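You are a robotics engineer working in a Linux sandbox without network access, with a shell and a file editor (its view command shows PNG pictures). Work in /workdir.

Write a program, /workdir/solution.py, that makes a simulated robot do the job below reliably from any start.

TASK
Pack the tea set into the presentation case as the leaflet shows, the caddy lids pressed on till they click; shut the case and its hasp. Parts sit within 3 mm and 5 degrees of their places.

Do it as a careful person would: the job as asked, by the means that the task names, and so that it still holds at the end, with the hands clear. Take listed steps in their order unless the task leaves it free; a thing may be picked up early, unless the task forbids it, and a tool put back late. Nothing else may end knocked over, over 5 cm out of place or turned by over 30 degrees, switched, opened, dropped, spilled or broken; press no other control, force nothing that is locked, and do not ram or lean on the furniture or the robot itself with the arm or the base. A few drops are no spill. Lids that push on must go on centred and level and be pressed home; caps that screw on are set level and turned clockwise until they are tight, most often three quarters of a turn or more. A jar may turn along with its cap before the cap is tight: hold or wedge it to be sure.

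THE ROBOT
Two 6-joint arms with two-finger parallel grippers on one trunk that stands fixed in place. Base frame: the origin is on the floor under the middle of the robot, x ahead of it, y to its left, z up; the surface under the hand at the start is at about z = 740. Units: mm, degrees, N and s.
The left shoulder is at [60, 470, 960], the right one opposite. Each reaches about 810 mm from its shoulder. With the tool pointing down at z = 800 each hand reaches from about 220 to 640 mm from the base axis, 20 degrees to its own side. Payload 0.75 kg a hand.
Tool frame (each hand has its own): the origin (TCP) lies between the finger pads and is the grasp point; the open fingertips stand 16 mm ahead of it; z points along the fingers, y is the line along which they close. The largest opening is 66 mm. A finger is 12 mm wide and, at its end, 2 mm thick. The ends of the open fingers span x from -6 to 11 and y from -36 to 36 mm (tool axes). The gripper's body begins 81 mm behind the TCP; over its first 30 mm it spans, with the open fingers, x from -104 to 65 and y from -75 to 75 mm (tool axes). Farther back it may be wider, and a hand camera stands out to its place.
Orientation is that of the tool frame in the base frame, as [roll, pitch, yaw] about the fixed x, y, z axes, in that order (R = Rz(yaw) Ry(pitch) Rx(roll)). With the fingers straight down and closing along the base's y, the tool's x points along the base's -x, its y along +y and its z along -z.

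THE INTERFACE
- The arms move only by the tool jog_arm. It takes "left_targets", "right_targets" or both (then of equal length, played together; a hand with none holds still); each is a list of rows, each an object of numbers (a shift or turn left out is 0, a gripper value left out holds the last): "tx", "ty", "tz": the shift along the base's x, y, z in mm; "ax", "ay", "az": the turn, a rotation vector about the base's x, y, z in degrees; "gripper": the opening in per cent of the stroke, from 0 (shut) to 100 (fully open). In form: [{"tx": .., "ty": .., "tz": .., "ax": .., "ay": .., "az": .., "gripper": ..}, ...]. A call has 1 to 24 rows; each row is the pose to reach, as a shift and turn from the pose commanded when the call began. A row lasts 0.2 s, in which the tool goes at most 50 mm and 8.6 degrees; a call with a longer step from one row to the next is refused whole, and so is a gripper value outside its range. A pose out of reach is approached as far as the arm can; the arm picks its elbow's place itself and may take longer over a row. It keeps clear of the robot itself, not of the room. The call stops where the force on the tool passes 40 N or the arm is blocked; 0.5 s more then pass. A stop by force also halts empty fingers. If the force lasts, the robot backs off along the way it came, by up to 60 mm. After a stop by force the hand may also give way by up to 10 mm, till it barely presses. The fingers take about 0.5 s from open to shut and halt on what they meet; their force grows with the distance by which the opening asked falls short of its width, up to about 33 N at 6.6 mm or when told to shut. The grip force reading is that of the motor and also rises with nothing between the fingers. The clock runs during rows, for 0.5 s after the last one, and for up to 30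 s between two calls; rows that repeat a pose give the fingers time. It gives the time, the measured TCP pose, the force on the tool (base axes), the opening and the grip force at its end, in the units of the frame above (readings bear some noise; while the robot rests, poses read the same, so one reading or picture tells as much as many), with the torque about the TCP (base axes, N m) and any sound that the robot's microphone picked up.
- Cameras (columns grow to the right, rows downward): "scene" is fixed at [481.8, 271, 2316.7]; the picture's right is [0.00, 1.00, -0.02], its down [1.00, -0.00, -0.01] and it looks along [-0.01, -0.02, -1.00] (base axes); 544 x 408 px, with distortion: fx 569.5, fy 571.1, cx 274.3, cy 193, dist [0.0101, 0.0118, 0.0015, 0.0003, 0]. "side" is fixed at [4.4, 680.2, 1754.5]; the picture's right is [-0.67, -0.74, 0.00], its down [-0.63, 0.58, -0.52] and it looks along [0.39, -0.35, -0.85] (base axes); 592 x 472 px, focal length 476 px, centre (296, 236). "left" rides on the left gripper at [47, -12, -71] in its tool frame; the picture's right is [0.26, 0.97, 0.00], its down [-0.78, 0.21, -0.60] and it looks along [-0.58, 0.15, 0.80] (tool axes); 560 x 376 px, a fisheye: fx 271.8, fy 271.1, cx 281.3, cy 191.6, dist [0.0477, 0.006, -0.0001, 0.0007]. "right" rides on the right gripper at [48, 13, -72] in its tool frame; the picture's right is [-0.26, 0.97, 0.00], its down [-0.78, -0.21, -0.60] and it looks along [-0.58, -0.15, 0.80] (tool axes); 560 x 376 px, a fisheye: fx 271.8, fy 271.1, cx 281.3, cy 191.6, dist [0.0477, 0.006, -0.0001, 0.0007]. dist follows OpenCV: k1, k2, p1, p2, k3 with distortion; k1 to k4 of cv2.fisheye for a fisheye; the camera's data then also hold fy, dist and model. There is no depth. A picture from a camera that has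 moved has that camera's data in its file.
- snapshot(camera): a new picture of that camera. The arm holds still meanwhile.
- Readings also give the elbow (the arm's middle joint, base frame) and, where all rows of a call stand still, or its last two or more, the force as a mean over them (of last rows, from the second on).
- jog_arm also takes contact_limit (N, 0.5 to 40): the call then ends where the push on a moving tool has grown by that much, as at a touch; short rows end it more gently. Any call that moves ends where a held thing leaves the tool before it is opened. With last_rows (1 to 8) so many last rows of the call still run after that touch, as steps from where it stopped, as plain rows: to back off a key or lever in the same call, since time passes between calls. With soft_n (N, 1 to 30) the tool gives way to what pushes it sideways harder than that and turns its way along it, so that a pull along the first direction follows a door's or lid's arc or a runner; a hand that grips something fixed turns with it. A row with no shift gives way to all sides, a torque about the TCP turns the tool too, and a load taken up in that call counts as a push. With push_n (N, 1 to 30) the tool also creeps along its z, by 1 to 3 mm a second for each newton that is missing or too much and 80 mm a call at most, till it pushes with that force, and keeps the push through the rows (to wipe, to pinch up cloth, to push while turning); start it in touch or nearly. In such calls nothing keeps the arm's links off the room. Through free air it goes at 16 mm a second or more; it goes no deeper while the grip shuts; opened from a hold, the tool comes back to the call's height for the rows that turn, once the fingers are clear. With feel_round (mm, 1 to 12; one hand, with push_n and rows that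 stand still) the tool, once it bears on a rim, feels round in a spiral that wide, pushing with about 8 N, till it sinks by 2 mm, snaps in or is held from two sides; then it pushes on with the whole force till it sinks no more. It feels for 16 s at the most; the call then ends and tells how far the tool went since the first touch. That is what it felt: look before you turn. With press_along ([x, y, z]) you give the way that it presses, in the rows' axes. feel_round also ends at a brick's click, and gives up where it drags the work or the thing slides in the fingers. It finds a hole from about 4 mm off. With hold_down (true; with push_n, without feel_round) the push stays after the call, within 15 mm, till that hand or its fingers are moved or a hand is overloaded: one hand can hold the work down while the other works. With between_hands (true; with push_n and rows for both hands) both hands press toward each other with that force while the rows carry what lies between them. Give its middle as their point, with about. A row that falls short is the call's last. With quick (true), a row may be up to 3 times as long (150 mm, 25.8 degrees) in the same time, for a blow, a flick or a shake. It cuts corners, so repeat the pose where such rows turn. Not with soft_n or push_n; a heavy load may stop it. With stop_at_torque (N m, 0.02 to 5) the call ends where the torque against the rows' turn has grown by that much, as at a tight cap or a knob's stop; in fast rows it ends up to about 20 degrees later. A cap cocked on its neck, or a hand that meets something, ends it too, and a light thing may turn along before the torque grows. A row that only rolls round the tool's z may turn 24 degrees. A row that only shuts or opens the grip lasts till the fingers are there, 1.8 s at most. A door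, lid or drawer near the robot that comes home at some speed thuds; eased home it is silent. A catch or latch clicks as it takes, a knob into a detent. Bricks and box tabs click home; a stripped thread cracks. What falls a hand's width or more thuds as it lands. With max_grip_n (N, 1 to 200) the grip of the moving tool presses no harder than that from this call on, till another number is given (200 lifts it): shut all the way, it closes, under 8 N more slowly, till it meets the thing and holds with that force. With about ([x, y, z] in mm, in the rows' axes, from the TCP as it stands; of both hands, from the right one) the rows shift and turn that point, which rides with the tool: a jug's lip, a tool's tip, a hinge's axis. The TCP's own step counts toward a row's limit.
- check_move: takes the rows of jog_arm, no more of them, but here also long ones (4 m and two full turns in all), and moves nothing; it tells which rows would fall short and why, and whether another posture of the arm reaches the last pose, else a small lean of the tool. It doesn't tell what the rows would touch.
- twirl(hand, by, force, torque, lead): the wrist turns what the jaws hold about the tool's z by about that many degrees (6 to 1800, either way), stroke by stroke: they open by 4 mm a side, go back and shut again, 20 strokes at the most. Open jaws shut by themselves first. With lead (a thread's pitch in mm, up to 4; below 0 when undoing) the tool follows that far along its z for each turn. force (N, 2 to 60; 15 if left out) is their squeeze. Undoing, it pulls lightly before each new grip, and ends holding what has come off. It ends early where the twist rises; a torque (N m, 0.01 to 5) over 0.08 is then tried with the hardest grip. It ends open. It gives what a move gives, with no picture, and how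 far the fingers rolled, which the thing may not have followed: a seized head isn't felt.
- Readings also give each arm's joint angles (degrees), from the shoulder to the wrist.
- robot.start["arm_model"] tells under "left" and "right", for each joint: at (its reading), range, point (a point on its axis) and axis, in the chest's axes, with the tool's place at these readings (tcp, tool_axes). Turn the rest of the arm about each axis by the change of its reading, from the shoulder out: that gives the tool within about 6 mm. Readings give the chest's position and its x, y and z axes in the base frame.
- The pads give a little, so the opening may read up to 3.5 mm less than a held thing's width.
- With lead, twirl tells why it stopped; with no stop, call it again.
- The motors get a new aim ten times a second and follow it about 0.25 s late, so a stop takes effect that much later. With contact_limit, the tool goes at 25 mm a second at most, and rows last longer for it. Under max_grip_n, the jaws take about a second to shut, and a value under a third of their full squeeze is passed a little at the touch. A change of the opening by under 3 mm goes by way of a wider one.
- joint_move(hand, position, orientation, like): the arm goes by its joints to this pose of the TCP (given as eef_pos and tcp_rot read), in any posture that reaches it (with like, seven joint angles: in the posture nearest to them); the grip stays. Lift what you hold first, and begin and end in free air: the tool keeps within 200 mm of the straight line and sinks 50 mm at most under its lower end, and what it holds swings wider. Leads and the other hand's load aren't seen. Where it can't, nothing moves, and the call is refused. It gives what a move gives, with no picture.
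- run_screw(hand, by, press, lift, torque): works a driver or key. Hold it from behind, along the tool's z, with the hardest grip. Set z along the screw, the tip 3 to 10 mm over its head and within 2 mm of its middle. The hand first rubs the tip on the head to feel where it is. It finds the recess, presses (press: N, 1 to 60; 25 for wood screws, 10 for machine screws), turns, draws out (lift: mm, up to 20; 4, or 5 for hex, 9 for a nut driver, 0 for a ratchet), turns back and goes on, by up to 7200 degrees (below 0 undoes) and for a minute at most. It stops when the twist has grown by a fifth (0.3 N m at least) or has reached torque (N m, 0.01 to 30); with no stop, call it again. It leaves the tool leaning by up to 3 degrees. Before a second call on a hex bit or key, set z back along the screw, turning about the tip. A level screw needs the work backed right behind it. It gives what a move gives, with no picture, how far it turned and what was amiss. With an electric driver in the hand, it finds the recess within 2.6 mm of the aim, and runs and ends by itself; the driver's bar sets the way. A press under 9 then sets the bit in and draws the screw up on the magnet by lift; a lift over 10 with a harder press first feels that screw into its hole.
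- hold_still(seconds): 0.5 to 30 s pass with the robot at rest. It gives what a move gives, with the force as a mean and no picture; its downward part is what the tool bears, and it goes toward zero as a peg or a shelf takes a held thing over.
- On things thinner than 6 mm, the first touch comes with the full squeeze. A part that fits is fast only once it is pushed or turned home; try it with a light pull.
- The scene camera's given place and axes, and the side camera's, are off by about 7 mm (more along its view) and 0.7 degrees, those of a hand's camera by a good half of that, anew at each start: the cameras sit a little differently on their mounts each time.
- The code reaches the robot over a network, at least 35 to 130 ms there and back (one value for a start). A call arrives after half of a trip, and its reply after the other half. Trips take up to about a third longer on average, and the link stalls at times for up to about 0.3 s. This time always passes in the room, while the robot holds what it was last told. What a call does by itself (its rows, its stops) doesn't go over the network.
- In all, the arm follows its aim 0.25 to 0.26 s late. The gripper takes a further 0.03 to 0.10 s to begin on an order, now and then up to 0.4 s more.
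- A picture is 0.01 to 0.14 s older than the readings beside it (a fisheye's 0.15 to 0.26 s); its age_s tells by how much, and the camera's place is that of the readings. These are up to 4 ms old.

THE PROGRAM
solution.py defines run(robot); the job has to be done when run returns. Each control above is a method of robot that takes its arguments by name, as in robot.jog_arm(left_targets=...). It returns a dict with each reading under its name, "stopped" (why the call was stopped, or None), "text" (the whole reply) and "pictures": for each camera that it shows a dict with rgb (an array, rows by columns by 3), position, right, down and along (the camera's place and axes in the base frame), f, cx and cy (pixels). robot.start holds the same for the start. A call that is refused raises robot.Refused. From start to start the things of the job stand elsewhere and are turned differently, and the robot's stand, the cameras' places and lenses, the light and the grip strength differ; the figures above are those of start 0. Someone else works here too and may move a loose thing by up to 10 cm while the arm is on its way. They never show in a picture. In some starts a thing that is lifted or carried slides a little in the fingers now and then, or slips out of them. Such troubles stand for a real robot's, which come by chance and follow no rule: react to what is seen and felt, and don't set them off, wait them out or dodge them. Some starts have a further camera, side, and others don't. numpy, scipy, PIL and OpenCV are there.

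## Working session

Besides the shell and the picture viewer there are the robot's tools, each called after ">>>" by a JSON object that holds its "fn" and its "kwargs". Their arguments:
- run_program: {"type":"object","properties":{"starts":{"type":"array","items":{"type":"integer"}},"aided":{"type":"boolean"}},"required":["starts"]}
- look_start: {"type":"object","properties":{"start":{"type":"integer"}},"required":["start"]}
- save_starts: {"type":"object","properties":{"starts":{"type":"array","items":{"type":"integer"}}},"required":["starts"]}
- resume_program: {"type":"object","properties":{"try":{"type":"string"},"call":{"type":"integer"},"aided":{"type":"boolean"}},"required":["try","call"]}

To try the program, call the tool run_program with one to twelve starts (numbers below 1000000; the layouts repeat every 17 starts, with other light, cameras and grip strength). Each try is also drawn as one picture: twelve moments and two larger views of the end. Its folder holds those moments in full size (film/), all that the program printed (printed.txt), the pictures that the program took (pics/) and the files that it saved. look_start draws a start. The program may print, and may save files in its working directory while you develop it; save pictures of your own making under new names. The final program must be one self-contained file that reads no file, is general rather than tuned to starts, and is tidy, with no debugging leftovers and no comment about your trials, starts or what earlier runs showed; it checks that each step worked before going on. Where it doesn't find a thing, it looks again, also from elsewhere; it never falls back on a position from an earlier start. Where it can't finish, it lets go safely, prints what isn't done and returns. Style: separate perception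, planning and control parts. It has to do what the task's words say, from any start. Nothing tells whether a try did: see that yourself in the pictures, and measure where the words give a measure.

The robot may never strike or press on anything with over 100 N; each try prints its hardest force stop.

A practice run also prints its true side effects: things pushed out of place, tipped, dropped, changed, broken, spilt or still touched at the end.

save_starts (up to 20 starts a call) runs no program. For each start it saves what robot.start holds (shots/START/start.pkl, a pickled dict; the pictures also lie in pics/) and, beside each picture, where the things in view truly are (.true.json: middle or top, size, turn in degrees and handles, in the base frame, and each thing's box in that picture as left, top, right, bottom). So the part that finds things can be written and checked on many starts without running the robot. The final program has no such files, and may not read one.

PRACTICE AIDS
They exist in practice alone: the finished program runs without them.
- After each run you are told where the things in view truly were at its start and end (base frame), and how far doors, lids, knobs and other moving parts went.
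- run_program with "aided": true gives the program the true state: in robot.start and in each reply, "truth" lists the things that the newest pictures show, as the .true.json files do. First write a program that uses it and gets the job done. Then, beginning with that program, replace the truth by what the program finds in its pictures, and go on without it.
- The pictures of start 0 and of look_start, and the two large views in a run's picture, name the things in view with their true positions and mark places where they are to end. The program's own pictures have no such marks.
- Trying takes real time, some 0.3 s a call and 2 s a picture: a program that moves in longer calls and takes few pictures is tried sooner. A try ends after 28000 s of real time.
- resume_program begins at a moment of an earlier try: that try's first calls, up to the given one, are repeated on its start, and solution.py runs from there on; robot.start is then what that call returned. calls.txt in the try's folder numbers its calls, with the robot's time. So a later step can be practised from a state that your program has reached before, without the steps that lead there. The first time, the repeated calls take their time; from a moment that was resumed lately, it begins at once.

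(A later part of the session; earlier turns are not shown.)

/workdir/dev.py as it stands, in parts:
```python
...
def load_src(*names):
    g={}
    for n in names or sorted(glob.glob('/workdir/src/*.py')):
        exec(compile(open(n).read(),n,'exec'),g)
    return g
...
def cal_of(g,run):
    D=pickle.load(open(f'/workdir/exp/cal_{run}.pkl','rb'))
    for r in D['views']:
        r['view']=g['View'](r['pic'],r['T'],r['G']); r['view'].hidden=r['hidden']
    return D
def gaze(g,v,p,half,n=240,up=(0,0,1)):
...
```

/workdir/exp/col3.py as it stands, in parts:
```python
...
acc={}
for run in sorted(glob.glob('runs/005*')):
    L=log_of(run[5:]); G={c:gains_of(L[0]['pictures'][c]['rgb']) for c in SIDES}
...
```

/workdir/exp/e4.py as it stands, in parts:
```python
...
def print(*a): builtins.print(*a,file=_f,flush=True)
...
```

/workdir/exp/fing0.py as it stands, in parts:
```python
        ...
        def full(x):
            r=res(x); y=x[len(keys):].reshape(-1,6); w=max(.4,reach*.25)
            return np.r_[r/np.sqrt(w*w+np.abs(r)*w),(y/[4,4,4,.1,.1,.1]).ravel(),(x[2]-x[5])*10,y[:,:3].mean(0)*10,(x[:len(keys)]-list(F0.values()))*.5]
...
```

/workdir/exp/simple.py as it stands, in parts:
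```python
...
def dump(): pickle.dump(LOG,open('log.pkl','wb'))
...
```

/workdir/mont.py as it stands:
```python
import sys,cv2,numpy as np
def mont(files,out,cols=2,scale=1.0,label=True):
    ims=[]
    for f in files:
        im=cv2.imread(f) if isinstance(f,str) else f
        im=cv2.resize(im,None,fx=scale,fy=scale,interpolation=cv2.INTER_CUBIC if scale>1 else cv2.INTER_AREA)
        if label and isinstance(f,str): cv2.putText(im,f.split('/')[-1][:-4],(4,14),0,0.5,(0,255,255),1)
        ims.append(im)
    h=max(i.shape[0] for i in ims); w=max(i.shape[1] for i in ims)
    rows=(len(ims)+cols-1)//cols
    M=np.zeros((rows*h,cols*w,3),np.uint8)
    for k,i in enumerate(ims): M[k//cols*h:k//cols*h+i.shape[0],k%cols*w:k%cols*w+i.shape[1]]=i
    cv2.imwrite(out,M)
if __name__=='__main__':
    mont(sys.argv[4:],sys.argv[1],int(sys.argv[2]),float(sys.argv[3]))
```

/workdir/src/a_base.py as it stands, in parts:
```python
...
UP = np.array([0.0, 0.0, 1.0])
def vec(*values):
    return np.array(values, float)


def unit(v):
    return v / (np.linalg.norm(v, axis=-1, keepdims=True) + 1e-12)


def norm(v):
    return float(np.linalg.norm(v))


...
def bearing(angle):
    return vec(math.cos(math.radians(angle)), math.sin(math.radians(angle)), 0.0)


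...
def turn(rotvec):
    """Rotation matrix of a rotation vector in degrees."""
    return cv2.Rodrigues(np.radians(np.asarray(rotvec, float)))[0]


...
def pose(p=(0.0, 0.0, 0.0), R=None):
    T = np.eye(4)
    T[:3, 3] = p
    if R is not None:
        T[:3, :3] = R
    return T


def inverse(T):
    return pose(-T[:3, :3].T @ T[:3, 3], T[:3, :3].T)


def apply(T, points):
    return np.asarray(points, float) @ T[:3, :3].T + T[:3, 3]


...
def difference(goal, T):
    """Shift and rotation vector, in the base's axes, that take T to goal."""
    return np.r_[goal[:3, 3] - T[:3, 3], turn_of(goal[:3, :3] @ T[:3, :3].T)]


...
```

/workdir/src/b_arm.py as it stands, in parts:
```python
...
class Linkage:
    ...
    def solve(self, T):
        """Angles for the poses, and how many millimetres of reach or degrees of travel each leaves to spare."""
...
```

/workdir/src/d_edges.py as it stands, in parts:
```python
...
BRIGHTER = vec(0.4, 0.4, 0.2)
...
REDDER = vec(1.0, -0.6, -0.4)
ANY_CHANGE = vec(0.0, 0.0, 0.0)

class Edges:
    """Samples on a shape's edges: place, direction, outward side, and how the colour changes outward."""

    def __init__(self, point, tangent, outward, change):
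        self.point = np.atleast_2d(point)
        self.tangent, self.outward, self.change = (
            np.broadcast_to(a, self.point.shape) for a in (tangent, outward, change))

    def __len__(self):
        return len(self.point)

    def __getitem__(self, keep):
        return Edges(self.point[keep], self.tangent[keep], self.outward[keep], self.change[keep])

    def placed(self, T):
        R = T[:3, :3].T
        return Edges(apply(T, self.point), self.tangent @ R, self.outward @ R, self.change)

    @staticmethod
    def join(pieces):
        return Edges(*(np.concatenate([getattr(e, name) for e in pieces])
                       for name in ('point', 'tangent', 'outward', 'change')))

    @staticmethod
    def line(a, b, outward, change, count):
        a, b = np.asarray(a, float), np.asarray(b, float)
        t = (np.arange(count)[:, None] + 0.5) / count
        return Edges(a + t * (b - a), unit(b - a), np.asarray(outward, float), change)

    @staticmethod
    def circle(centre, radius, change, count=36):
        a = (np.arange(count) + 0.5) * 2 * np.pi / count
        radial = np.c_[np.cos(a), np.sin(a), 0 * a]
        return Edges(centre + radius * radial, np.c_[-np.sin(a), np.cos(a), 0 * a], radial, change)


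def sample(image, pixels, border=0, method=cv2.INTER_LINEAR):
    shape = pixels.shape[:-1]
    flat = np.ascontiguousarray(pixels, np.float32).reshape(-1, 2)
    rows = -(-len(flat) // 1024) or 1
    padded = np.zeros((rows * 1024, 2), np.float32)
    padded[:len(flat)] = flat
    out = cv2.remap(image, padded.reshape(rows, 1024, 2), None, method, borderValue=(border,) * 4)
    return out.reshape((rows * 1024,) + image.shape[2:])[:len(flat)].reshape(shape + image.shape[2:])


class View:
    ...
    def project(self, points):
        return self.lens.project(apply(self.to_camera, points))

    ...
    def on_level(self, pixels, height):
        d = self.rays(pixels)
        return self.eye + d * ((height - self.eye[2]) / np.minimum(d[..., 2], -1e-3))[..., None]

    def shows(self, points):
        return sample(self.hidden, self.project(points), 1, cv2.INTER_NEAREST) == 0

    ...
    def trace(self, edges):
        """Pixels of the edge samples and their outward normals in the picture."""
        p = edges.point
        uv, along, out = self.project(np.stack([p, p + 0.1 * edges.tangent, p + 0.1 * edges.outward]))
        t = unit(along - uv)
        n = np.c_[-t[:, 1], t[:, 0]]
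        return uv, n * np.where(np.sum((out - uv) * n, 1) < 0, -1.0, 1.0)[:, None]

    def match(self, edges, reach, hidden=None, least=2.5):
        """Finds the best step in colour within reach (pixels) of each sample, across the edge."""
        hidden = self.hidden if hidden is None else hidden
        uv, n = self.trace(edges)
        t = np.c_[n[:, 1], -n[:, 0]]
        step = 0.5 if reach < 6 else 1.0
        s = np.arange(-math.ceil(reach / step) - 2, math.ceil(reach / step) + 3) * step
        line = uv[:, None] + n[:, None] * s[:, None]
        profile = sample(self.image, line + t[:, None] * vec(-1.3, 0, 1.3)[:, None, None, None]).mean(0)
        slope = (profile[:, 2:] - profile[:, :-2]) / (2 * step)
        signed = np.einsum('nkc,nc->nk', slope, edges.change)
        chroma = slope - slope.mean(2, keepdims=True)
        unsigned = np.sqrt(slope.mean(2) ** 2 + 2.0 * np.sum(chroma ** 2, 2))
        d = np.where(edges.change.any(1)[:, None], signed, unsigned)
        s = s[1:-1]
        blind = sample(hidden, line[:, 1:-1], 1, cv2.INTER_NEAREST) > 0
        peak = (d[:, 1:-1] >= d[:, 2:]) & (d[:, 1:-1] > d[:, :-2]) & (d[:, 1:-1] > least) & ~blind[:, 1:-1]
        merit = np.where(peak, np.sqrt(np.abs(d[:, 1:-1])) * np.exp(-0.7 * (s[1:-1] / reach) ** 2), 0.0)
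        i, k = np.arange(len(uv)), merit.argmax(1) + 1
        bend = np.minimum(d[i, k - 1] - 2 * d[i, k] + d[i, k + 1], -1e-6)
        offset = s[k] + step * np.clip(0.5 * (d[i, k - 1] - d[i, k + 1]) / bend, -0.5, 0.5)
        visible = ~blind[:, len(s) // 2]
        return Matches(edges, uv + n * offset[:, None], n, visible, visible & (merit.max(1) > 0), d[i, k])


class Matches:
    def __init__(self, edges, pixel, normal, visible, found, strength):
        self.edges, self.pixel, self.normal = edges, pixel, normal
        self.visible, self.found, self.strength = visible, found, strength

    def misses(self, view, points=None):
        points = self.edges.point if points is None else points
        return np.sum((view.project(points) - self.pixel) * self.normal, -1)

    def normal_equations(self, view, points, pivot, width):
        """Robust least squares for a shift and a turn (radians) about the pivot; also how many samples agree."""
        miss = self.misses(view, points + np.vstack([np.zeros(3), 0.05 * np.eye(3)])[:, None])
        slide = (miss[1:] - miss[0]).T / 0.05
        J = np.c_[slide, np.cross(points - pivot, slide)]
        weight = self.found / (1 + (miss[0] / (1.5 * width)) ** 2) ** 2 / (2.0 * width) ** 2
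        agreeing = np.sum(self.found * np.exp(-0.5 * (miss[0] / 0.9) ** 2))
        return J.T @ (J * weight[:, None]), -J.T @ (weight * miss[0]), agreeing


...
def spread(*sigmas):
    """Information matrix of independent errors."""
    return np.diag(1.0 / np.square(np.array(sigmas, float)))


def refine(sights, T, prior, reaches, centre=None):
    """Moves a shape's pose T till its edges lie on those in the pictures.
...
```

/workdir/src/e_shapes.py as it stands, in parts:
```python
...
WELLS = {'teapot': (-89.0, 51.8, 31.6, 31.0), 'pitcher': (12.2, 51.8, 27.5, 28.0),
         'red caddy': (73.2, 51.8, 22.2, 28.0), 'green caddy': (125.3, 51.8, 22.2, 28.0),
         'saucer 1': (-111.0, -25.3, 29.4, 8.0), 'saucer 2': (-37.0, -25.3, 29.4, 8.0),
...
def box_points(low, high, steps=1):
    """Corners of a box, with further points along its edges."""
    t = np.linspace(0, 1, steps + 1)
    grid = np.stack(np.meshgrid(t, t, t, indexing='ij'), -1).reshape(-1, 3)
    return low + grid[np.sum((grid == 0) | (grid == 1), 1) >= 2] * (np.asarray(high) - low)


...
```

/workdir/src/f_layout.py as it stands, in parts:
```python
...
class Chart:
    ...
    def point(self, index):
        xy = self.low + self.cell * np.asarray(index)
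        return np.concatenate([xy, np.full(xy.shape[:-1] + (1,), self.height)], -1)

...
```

View /workdir/v/a.png

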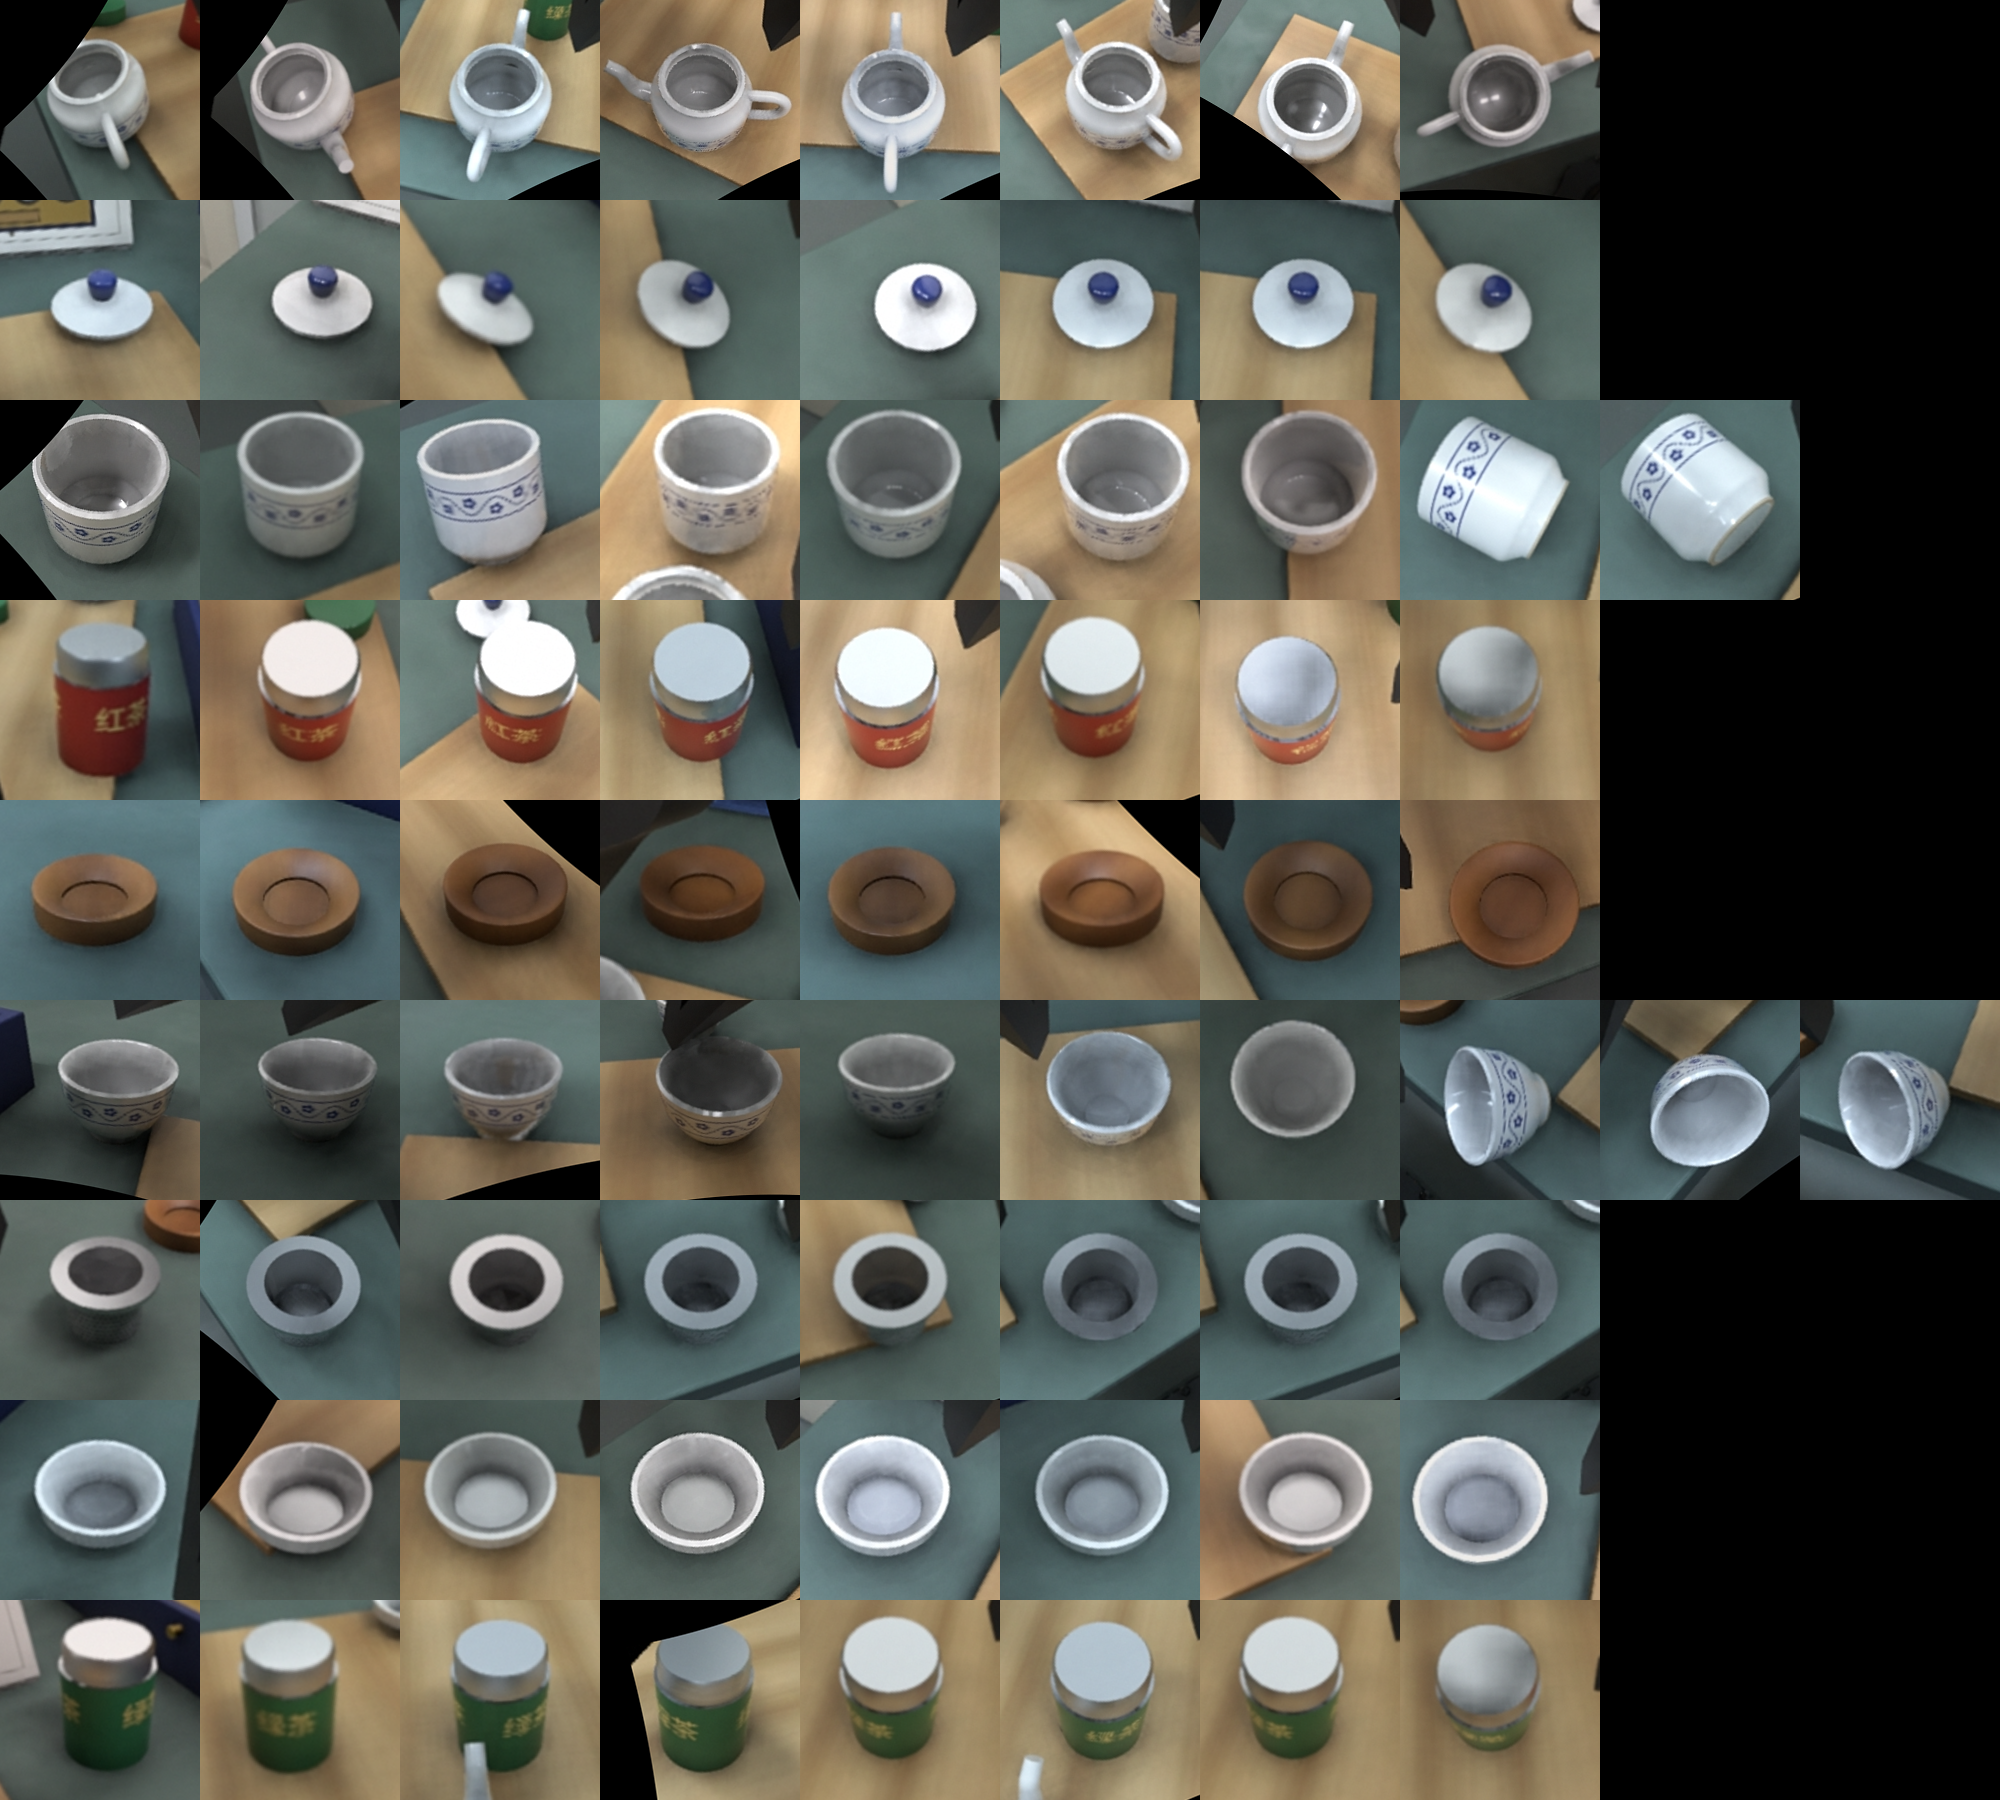

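```bash
cd /workdir; ./py - <<'E'
s=open('/workdir/src/d_edges.py').read()
a=s.index('class Edges:'); b=s.index('def sample(')
s=s[:a]+'''class Edges:
    """Samples on a shape's edges: place, direction, outward side and how the colour changes outward.

    Where inside is not 0, its bits name the materials that have to end at the edge.
    """

    def __init__(self, point, tangent, outward, change, inside=0):
        self.point = np.atleast_2d(point)
        self.tangent, self.outward, self.change = (
            np.broadcast_to(a, self.point.shape) for a in (tangent, outward, change))
        self.inside = np.broadcast_to(inside, len(self.point))

    def __len__(self):
        return len(self.point)

    def fields(self):
        return self.point, self.tangent, self.outward, self.change, self.inside

    def __getitem__(self, keep):
        return Edges(*(field[keep] for field in self.fields()))

    def placed(self, T):
        R = T[:3, :3].T
        return Edges(apply(T, self.point), self.tangent @ R, self.outward @ R, self.change, self.inside)

    @staticmethod
    def join(pieces):
        return Edges(*map(np.concatenate, zip(*(piece.fields() for piece in pieces))))

    @staticmethod
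    def line(a, b, outward, change, count, inside=0):
        a, b = np.asarray(a, float), np.asarray(b, float)
        t = (np.arange(count)[:, None] + 0.5) / count
        return Edges(a + t * (b - a), unit(b - a), np.asarray(outward, float), change, inside)

    @staticmethod
    def circle(centre, radius, change, count=36):
        a = (np.arange(count) + 0.5) * 2 * np.pi / count
        radial = np.c_[np.cos(a), np.sin(a), 0 * a]
        return Edges(centre + radius * radial, np.c_[-np.sin(a), np.cos(a), 0 * a], radial, change)


def bits(*kinds):
    return sum(1 << kind for kind in kinds)


'''+s[b:]
a=s.index('    def match(self'); b=s.index('class Matches')
s=s[:a]+'''    def holds(self, pixels, inside):
        """Whether the pixels show one of the materials whose bits are set."""
        return (inside >> sample(self.labels, pixels, DARK, cv2.INTER_NEAREST)) & 1

    def match(self, edges, reach, hidden=None):
        """Finds the best step in colour within reach (pixels) of each sample, across the edge."""
        hidden = self.hidden if hidden is None else hidden
        uv, n = self.trace(edges)
        visible = sample(hidden, uv, 1, cv2.INTER_NEAREST) == 0
        edges, uv, n = edges[visible], uv[visible], n[visible]
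        t = np.c_[n[:, 1], -n[:, 0]]
        step = 0.5 if reach < 4 else 1.0
        s = np.arange(-math.ceil(reach / step) - 2, math.ceil(reach / step) + 3) * step
        line = uv[:, None] + n[:, None] * s[:, None]
        profile = sample(self.image, line + t[:, None] * vec(-0.8, 0.8)[:, None, None, None]).mean(0)
        slope = (profile[:, 2:] - profile[:, :-2]) / (2 * step)
        grey = slope @ np.full(3, 1 / 3)
        unsigned = np.sqrt(np.maximum(3.0 * np.sum(slope ** 2, 2) - 8.0 * grey ** 2, 0.0))
        d = np.where(edges.change.any(1)[:, None], np.einsum('nkc,nc->nk', slope, edges.change), unsigned)
        line, s, middle = line[:, 2:-2], s[2:-2], d[:, 1:-1]
        peak = (middle >= d[:, 2:]) & (middle > d[:, :-2]) & (middle > 2.0)
        peak &= sample(hidden, line, 1, cv2.INTER_NEAREST) == 0
        if edges.inside.any():
            within, beyond = self.holds(line + n[:, None] * vec(-2.2, 2.6)[:, None, None, None], edges.inside[:, None])
            peak &= (within > beyond) | (edges.inside == 0)[:, None]
        merit = np.where(peak, np.sqrt(np.abs(middle)) * np.exp(-0.7 * (s / reach) ** 2), 0.0)
        i, k = np.arange(len(uv)), merit.argmax(1)
        bend = np.minimum(d[i, k] - 2 * d[i, k + 1] + d[i, k + 2], -1e-6)
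        offset = s[k] + step * np.clip(0.5 * (d[i, k] - d[i, k + 2]) / bend, -0.5, 0.5)
        return Matches(visible, uv + n * offset[:, None], n, merit[i, k] > 0)


'''+s[b:]
a=s.index('class Matches'); b=s.index('    def normal_equations')
s=s[:a]+'''class Matches:
    """Which samples of some edges are visible, and for these, where the picture has its edge."""

    def __init__(self, visible, pixel, normal, found):
        self.visible, self.pixel, self.normal, self.found = visible, pixel, normal, found

    def misses(self, view, points):
        return np.sum((view.project(points) - self.pixel) * self.normal, -1)

'''+s[b:]
s=s.replace("        miss = self.misses(view, points + np.vstack","        points = points[self.visible]\n        miss = self.misses(view, points + np.vstack")
open('/workdir/src/d_edges.py','w').write(s)
E
cat > src/e_turned.py <<'E'

# ======================================================================
# Shapes: the parts of the tea set. A part's frame lies in the middle of its foot, z along its axis.
# ======================================================================

class Turned:
    """A round part: its outer profile (radius, height, materials above) and the rings that show on it."""

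    def __init__(self, name, profile, rings=(), lying=None):
        self.name = name
        self.profile = np.array([row[:2] for row in profile], float)
        self.skins = np.array([row[2] for row in profile])
        self.materials = int(np.bitwise_or.reduce(self.skins))
        self.rings = list(rings)
        self.radius, self.height = self.profile.max(0)
        self.foot = self.profile[0, 0]
        self.middle = vec(0, 0, self.height / 2)
        self.lying = lying
        a = (np.arange(40) + 0.5) * 2 * np.pi / 40
        self.radial = np.c_[np.cos(a), np.sin(a), 0 * a]

    def radius_at(self, heights):
        return np.interp(heights, self.profile[:, 1], self.profile[:, 0], left=0.0, right=0.0)

    def surface(self, count=10):
        """Points on each ring of the profile."""
        radial = self.radial[::len(self.radial) // count]
        return (self.profile[:, None, :1] * radial + self.profile[:, None, 1:] * UP).reshape(-1, 3)

    def pierced(self, eye, points, front_only):
        """Whether the lines of sight to the points run through the part."""
        d = unit(points - eye)
        level = (self.profile[:, 1] - points[:, 2:]) / np.where(np.abs(d[:, 2:]) < 1e-3, 1e-3, d[:, 2:])
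        nearest = -np.sum(points[:, :2] * d[:, :2], 1) / (np.sum(d[:, :2] ** 2, 1) + 1e-9)
        t = np.c_[level, nearest[:, None] * vec(0.15, 0.5, 1.0)]
        q = points[:, None] + t[..., None] * d[:, None]
        limit = np.c_[np.broadcast_to(self.profile[:, 0], level.shape), self.radius_at(q[:, -3:, 2])]
        inside = np.hypot(q[..., 0], q[..., 1]) < limit - 0.06
        return np.any(inside & (t < -0.3) if front_only else inside, 1)

    def silhouette(self, eye):
        r, h = self.profile.T
        count = len(self.radial)
        radial = np.tile(self.radial, (len(r), 1))
        points = np.repeat(r, count)[:, None] * radial + np.repeat(h, count)[:, None] * UP
        pieces = [Edges(points, np.c_[-radial[:, 1], radial[:, 0], radial[:, 2]], radial, ANY_CHANGE,
                        np.repeat(self.skins | np.roll(self.skins, 1) * (h > 0), count))]
        away, toward = math.hypot(eye[0], eye[1]) + 1e-6, math.atan2(eye[1], eye[0])
        for k in np.flatnonzero(np.diff(h) > 2.5):
            cosine = (r[k] + (eye[2] - h[k]) * (r[k + 1] - r[k]) / (h[k + 1] - h[k])) / away
            for sign in (1, -1) if abs(cosine) < 1 else ():
                out = bearing(math.degrees(toward + sign * math.acos(cosine)))
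                a, b = r[k] * out + h[k] * UP, r[k + 1] * out + h[k + 1] * UP
                seen = norm(np.cross(b - a, unit(a - eye)))
                if seen > 2.0:
                    pieces.append(Edges.line(a, b, out, ANY_CHANGE, round(seen / 4), self.skins[k]))
        edges = Edges.join(pieces)
        edges = edges[~self.pierced(eye, edges.point, False)]
        sight = unit(edges.point - eye)
        outward = np.cross(edges.tangent, sight)
        ahead = edges.point - vec(0, 0, 1) * np.clip(edges.point[:, 2:], 1.0, self.height - 1.0)
        sign = np.sign(np.sum(outward * ahead, 1))
        return Edges(edges.point, edges.tangent, unit(outward) * sign[:, None], ANY_CHANGE, edges.inside)

    def outline(self, eye):
        pieces = [self.silhouette(eye)]
        for radius, height, change, kind in self.rings:
            ring = Edges.circle(height * UP, radius, change, 28)
            if kind == 'mouth':
                opening = ring.point + (eye - ring.point) * (self.height - height) / max(eye[2] - height, 1e-3)
                keep = (np.hypot(opening[:, 0], opening[:, 1]) < self.profile[-1, 0] - 1.5) & (eye[2] > height + 15)
                pieces.append(ring[keep])
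            else:
                facing = np.sum(ring.outward * unit(eye - ring.point), 1) > 0.25
                keep = facing & ~self.pierced(eye, ring.point, True) & ((eye[2] > height + 15) | (kind == 'band'))
                pieces.append(Edges(ring.point, ring.tangent, -UP, change)[keep])
        return Edges.join(pieces)


CHINA, STEEL, WOOD = bits(GREY), bits(GREY, DARK), bits(BROWN)
E
cat > exp/prof0.py <<'E'
from dev import *
g=load_src(); globals().update(g)
from mont import mont
W,S,B=CHINA,STEEL,WOOD; RD=bits(RED,RUST); GR=bits(GREEN,OLIVE); L1=BRIGHTER
M={'flowered cup':([(12,0,W),(12,3,W),(17,7,W),(21,14,W),(23.3,23,W),(25,33,W),(24.8,34,W)],[(22.5,34,L1,'mouth'),(25,33.5,-L1,'rim')]),
'pitcher':([(17,0,W),(17.5,3,W),(25,11,W),(26,49,W),(25.8,50,W)],[(23,50,L1,'mouth'),(26,49.5,-L1,'rim')]),
'tea sieve':([(18,0,W),(21,8,W),(27.5,12,W),(28,18,W),(27.8,19,W)],[(25,19,L1,'mouth'),(28,18.5,-L1,'rim')]),
'infuser':([(16,0,S),(17,31,S),(23,31.1,S),(23,33,S)],[(15.5,33,L1,'mouth'),(23,33,-L1,'rim')]),
'teapot lid':([(14,0,W),(14,7,W),(23,7.1,W),(23,9,W),(5,14,bits(NAVY,CLOTH)),(7,22,bits(NAVY,CLOTH)),(5,24,bits(NAVY,CLOTH))],[]),
'teapot':([(20,0,W),(27,7,W),(29.5,14,W),(30,22,W),(29.5,30,W),(27,38,W),(23,44,W),(23,50,W)],[(19.5,50,L1,'mouth'),(23,50,-L1,'rim')]),
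'red caddy':([(21,0,RD),(21,44,RD),(19.5,44.1,S|bits(BOARD)*0),(19.5,58,S)],[(19.5,58,-L1,'rim'),(21,43,REDDER,'band')]),
'green caddy':([(21,0,GR),(21,44,GR),(19.5,44.1,S),(19.5,58,S)],[(19.5,58,-L1,'rim'),(21,43,vec(-.6,1,-.4),'band')]),
'bamboo saucer':([(28,0,B),(28,13,B),(27.8,14,B)],[(13.5,6,ANY_CHANGE,'mouth'),(28,13.5,-L1,'rim')]),
'red lid':([(22,0,RD),(22,13,RD),(21,14,RD)],[(21.5,13.5,-L1,'rim')]),
'green lid':([(22,0,GR),(22,13,GR),(21,14,GR)],[(21.5,13.5,-L1,'rim')])}
def instances(name,shape):
    out=[]
    for run,D in DATA.items():
        T=[t for t in D['truth'] if t['name']==name]
        if name in('red lid','green lid'):
            k=RED if 'red' in name else GREEN; best=(0,None)
            for r in D['views']:
                v=r['view']; n,lab,st,c=cv2.connectedComponentsWithStats(np.uint8(v.labels==k))
                for i in range(1,n):
                    if v.hidden[cv2.dilate(np.uint8(lab==i),np.ones((9,9)))>0].any() or st[i,0]<3 or st[i,1]<3: continue
                    if st[i,4]>best[0]: best=(st[i,4],v,c[i])
            if best[0]<600: continue
            p=best[1].on_level(best[2],755); on=any(np.all(abs(apply(inverse(D['marks'][b]),p)[:2])<BOARD_HALF) for b in('board0','board1'))
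            T=[dict(centre=[p[0],p[1],755 if on else 747],tilt=0)]
        for t in T:
            p=vec(*t['centre']); V=[r['view'] for r in D['views'] if norm(p-r['view'].eye)<300 and r['view'].shows(p+box_points(vec(-20,-20,-10),vec(20,20,10))).mean()>.7]
            V=sorted(V,key=lambda v:norm(p-v.eye))[:7]
            if len(V)<2 or 3<t['tilt']<50: continue
            up=t['tilt']<=3; z=740 if p[2]-shape.height/2<744 else 748
            Rs=[np.eye(3)] if up else [turn(bearing(a)*t['tilt']) for a in range(0,360,30)]
            fits=[]
            for R in Rs:
                T0=pose([p[0],p[1],z],R) if up else pose(p-R@shape.middle,R)
                pr=spread(10,10,.7,.2,.2,1) if up else spread(10,10,10,15,15,15)
                fits.append(refine([(v,shape.outline) for v in V[:(7 if up else 3)]],T0,pr,(14,9,6,4,3)))
            f=max(fits,key=lambda f:f.support)
            out.append(dict(run=run,V=V,T=f.T,T0=pose([p[0],p[1],z]) if up else f.T,pr=pr,f=f,t=t))
    return out
def fitprofile(name):
    prof,rings=M[name]; shape=Turned(name,prof,rings); I=instances(name,shape); n=len(prof)
    x0=np.r_[shape.profile.ravel(),np.ravel([r[:2] for r in rings])]; x=x0.copy()
    mk=lambda x:Turned(name,[(x[2*i],x[2*i+1],prof[i][2]) for i in range(n)],[(x[2*n+2*i],x[2*n+2*i+1])+rings[i][2:] for i in range(len(rings))])
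    for reach in(5,4,3,3,2,2):
        shape=mk(x); A=np.zeros((len(x),)*2); b=np.zeros(len(x))
        for I1 in I:
            f=I1['f']=refine([(v,shape.outline) for v in I1['V']],I1['T'],I1['pr'],(reach,),I1['T0']); T=I1['T']=f.T
            if f.support<.35: continue
            H=np.zeros((len(x)+6,)*2); h=np.zeros(len(x)+6)
            for v in I1['V']:
                E=shape.outline(apply(inverse(T),v.eye)); m=v.match(E.placed(T),reach); E=E[m.visible]; P=apply(T,E.point)
                if not len(E): continue
                ms=m.misses(v,P+np.vstack([np.zeros(3),.05*np.eye(3)])[:,None]); sl=(ms[1:]-ms[0]).T/.05; w=m.found/(1+(ms[0]/(.3*reach))**2)**2
                rh=np.c_[np.hypot(*E.point[:,:2].T),E.point[:,2]]; rad=unit(E.point*[1,1,0]); sll=sl@T[:3,:3]; dr=np.sum(sll*rad,1); dh=sll[:,2]
                J=np.zeros((len(E),len(x)))
                for i in range(len(E)):
                    if E.inside[i]:
                        a,c=shape.profile[:-1],shape.profile[1:]; t=np.clip(np.sum((rh[i]-a)*(c-a),1)/np.sum((c-a)**2,1),0,1); k=np.argmin(np.linalg.norm(a+t[:,None]*(c-a)-rh[i],axis=1))
                        J[i,2*k:2*k+4]=np.outer([1-t[k],t[k]],[dr[i],dh[i]]).ravel()
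                    else:
                        k=np.argmin([norm(rh[i]-r[:2]) for r in shape.rings]); J[i,2*n+2*k:2*n+2*k+2]=dr[i],dh[i]
                J=np.c_[J,sl,np.radians(np.cross(P-T[:3,3],sl))]; H+=J.T@(J*w[:,None]); h-=J.T@(w*ms[0])
            k=len(x); H[k:,k:]+=I1['pr']; Hi=np.linalg.inv(H[k:,k:]); h[k:]+=I1['pr']@difference(I1['T0'],T)
            A+=H[:k,:k]-H[:k,k:]@Hi@H[k:,:k]; b+=h[:k]-H[:k,k:]@Hi@h[k:]
        w=np.tile([1,6.],len(x)//2)*4; w[1]=1e4
        x=x+np.linalg.solve(A+np.diag(w),b+w*(x0-x)); x[1:2*n:2]=np.maximum.accumulate(x[1:2*n:2]+np.arange(n)*1e-3)
    print(name,np.round(x[:2*n].reshape(-1,2),1).tolist(),np.round(x[2*n:].reshape(-1,2),1).tolist(),np.round([i['f'].support for i in I],2)[:9])
    shape=mk(x); ims=[]
    for i in sorted(I,key=lambda i:-i['t']['tilt'])[:4]:
        for v in(i['V'][0],min(i['V'][:5],key=lambda v:unit(v.eye-i['T'][:3,3])[2])):
            im,pr=gaze(g,v,apply(i['T'],shape.middle),42,240)
            for u in pr(apply(i['T'],shape.outline(apply(inverse(i['T']),v.eye)).point)): cv2.circle(im,tuple(np.round(u).astype(int)),1,(255,0,255),-1)
            ims.append(im)
    pickle.dump([(i['run'],i['T']) for i in I],open('exp/inst_%s.pkl'%name.replace(' ','_'),'wb'))
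    return (ims+[np.zeros_like(ims[0])]*8)[:8]
DATA={r[5:]:cal_of(g,r[5:]) for r in sorted(glob.glob('runs/005*'))}
if __name__=='__main__':
    ims=[]
    for name in sys.argv[1:] or M: ims+=fitprofile(name)[:4]
    mont(ims,'v/a.png',8,1)
E
time ./py exp/prof0.py
```

```text
flowered cup [[12.5, -0.0], [12.1, 3.0], [16.5, 7.1], [20.8, 14.0], [22.9, 23.0], [25.1, 33.5], [24.9, 34.2]] [[22.6, 34.0], [25.0, 33.6]] [0.61 0.4  0.71 0.44 0.58 0.65 0.69 0.75 0.6 ]
pitcher [[17.7, -0.0], [17.6, 3.0], [25.6, 10.9], [25.8, 49.0], [26.1, 50.2]] [[22.8, 50.2], [25.7, 49.5]] [0.83 0.78 0.63 0.77 0.76]
tea sieve [[18.0, -0.0], [21.0, 8.0], [27.2, 12.0], [28.1, 18.0], [28.1, 19.1]] [[25.4, 18.9], [28.0, 18.5]] [0.77 0.79 0.66 0.66 0.85]
infuser [[16.1, -0.0], [17.0, 31.0], [22.6, 31.1], [23.0, 33.0]] [[15.7, 33.0], [23.0, 33.0]] [0.71 0.85 0.84]
teapot lid [[14.0, 0.0], [14.0, 7.0], [22.7, 7.2], [23.1, 8.9], [5.0, 14.0], [6.9, 22.0], [4.8, 24.0]] [] [0.87 0.85 0.85]
teapot [[20.0, 0.0], [26.7, 7.0], [29.8, 13.9], [29.8, 22.0], [30.1, 30.0], [28.9, 38.0], [23.0, 44.0], [23.1, 50.0]] [[19.5, 50.1], [23.1, 50.0]] [0.78 0.83 0.79 0.82]
red caddy [[20.7, 0.0], [20.8, 44.0], [19.6, 44.1], [18.1, 57.9]] [[18.3, 57.9], [20.4, 43.1]] [0.06 0.66 0.58 0.73 0.7  0.48]
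green caddy [[20.6, 0.0], [20.6, 44.0], [19.5, 44.1], [18.1, 57.9]] [[18.7, 57.9], [20.0, 43.2]] [0.7  0.6  0.68]
bamboo saucer [[27.6, 0.0], [28.1, 13.2], [27.9, 13.7]] [[14.5, 4.8], [27.7, 13.4]] [0.87 0.81 0.84 0.69 0.8  0.9  0.71 0.85 0.82]
red lid [[21.2, 0.0], [21.4, 13.1], [20.7, 13.9]] [[21.1, 13.5]] [0.96 0.87 0.35 0.43 0.92]
green lid [[21.2, 0.0], [21.5, 13.1], [20.8, 13.9]] [[21.1, 13.5]] [0.88 0.81 0.93 0.86 0.94 0.52]
real	1m9.802s
user	0m36.291s
sys	0m27.456s
```

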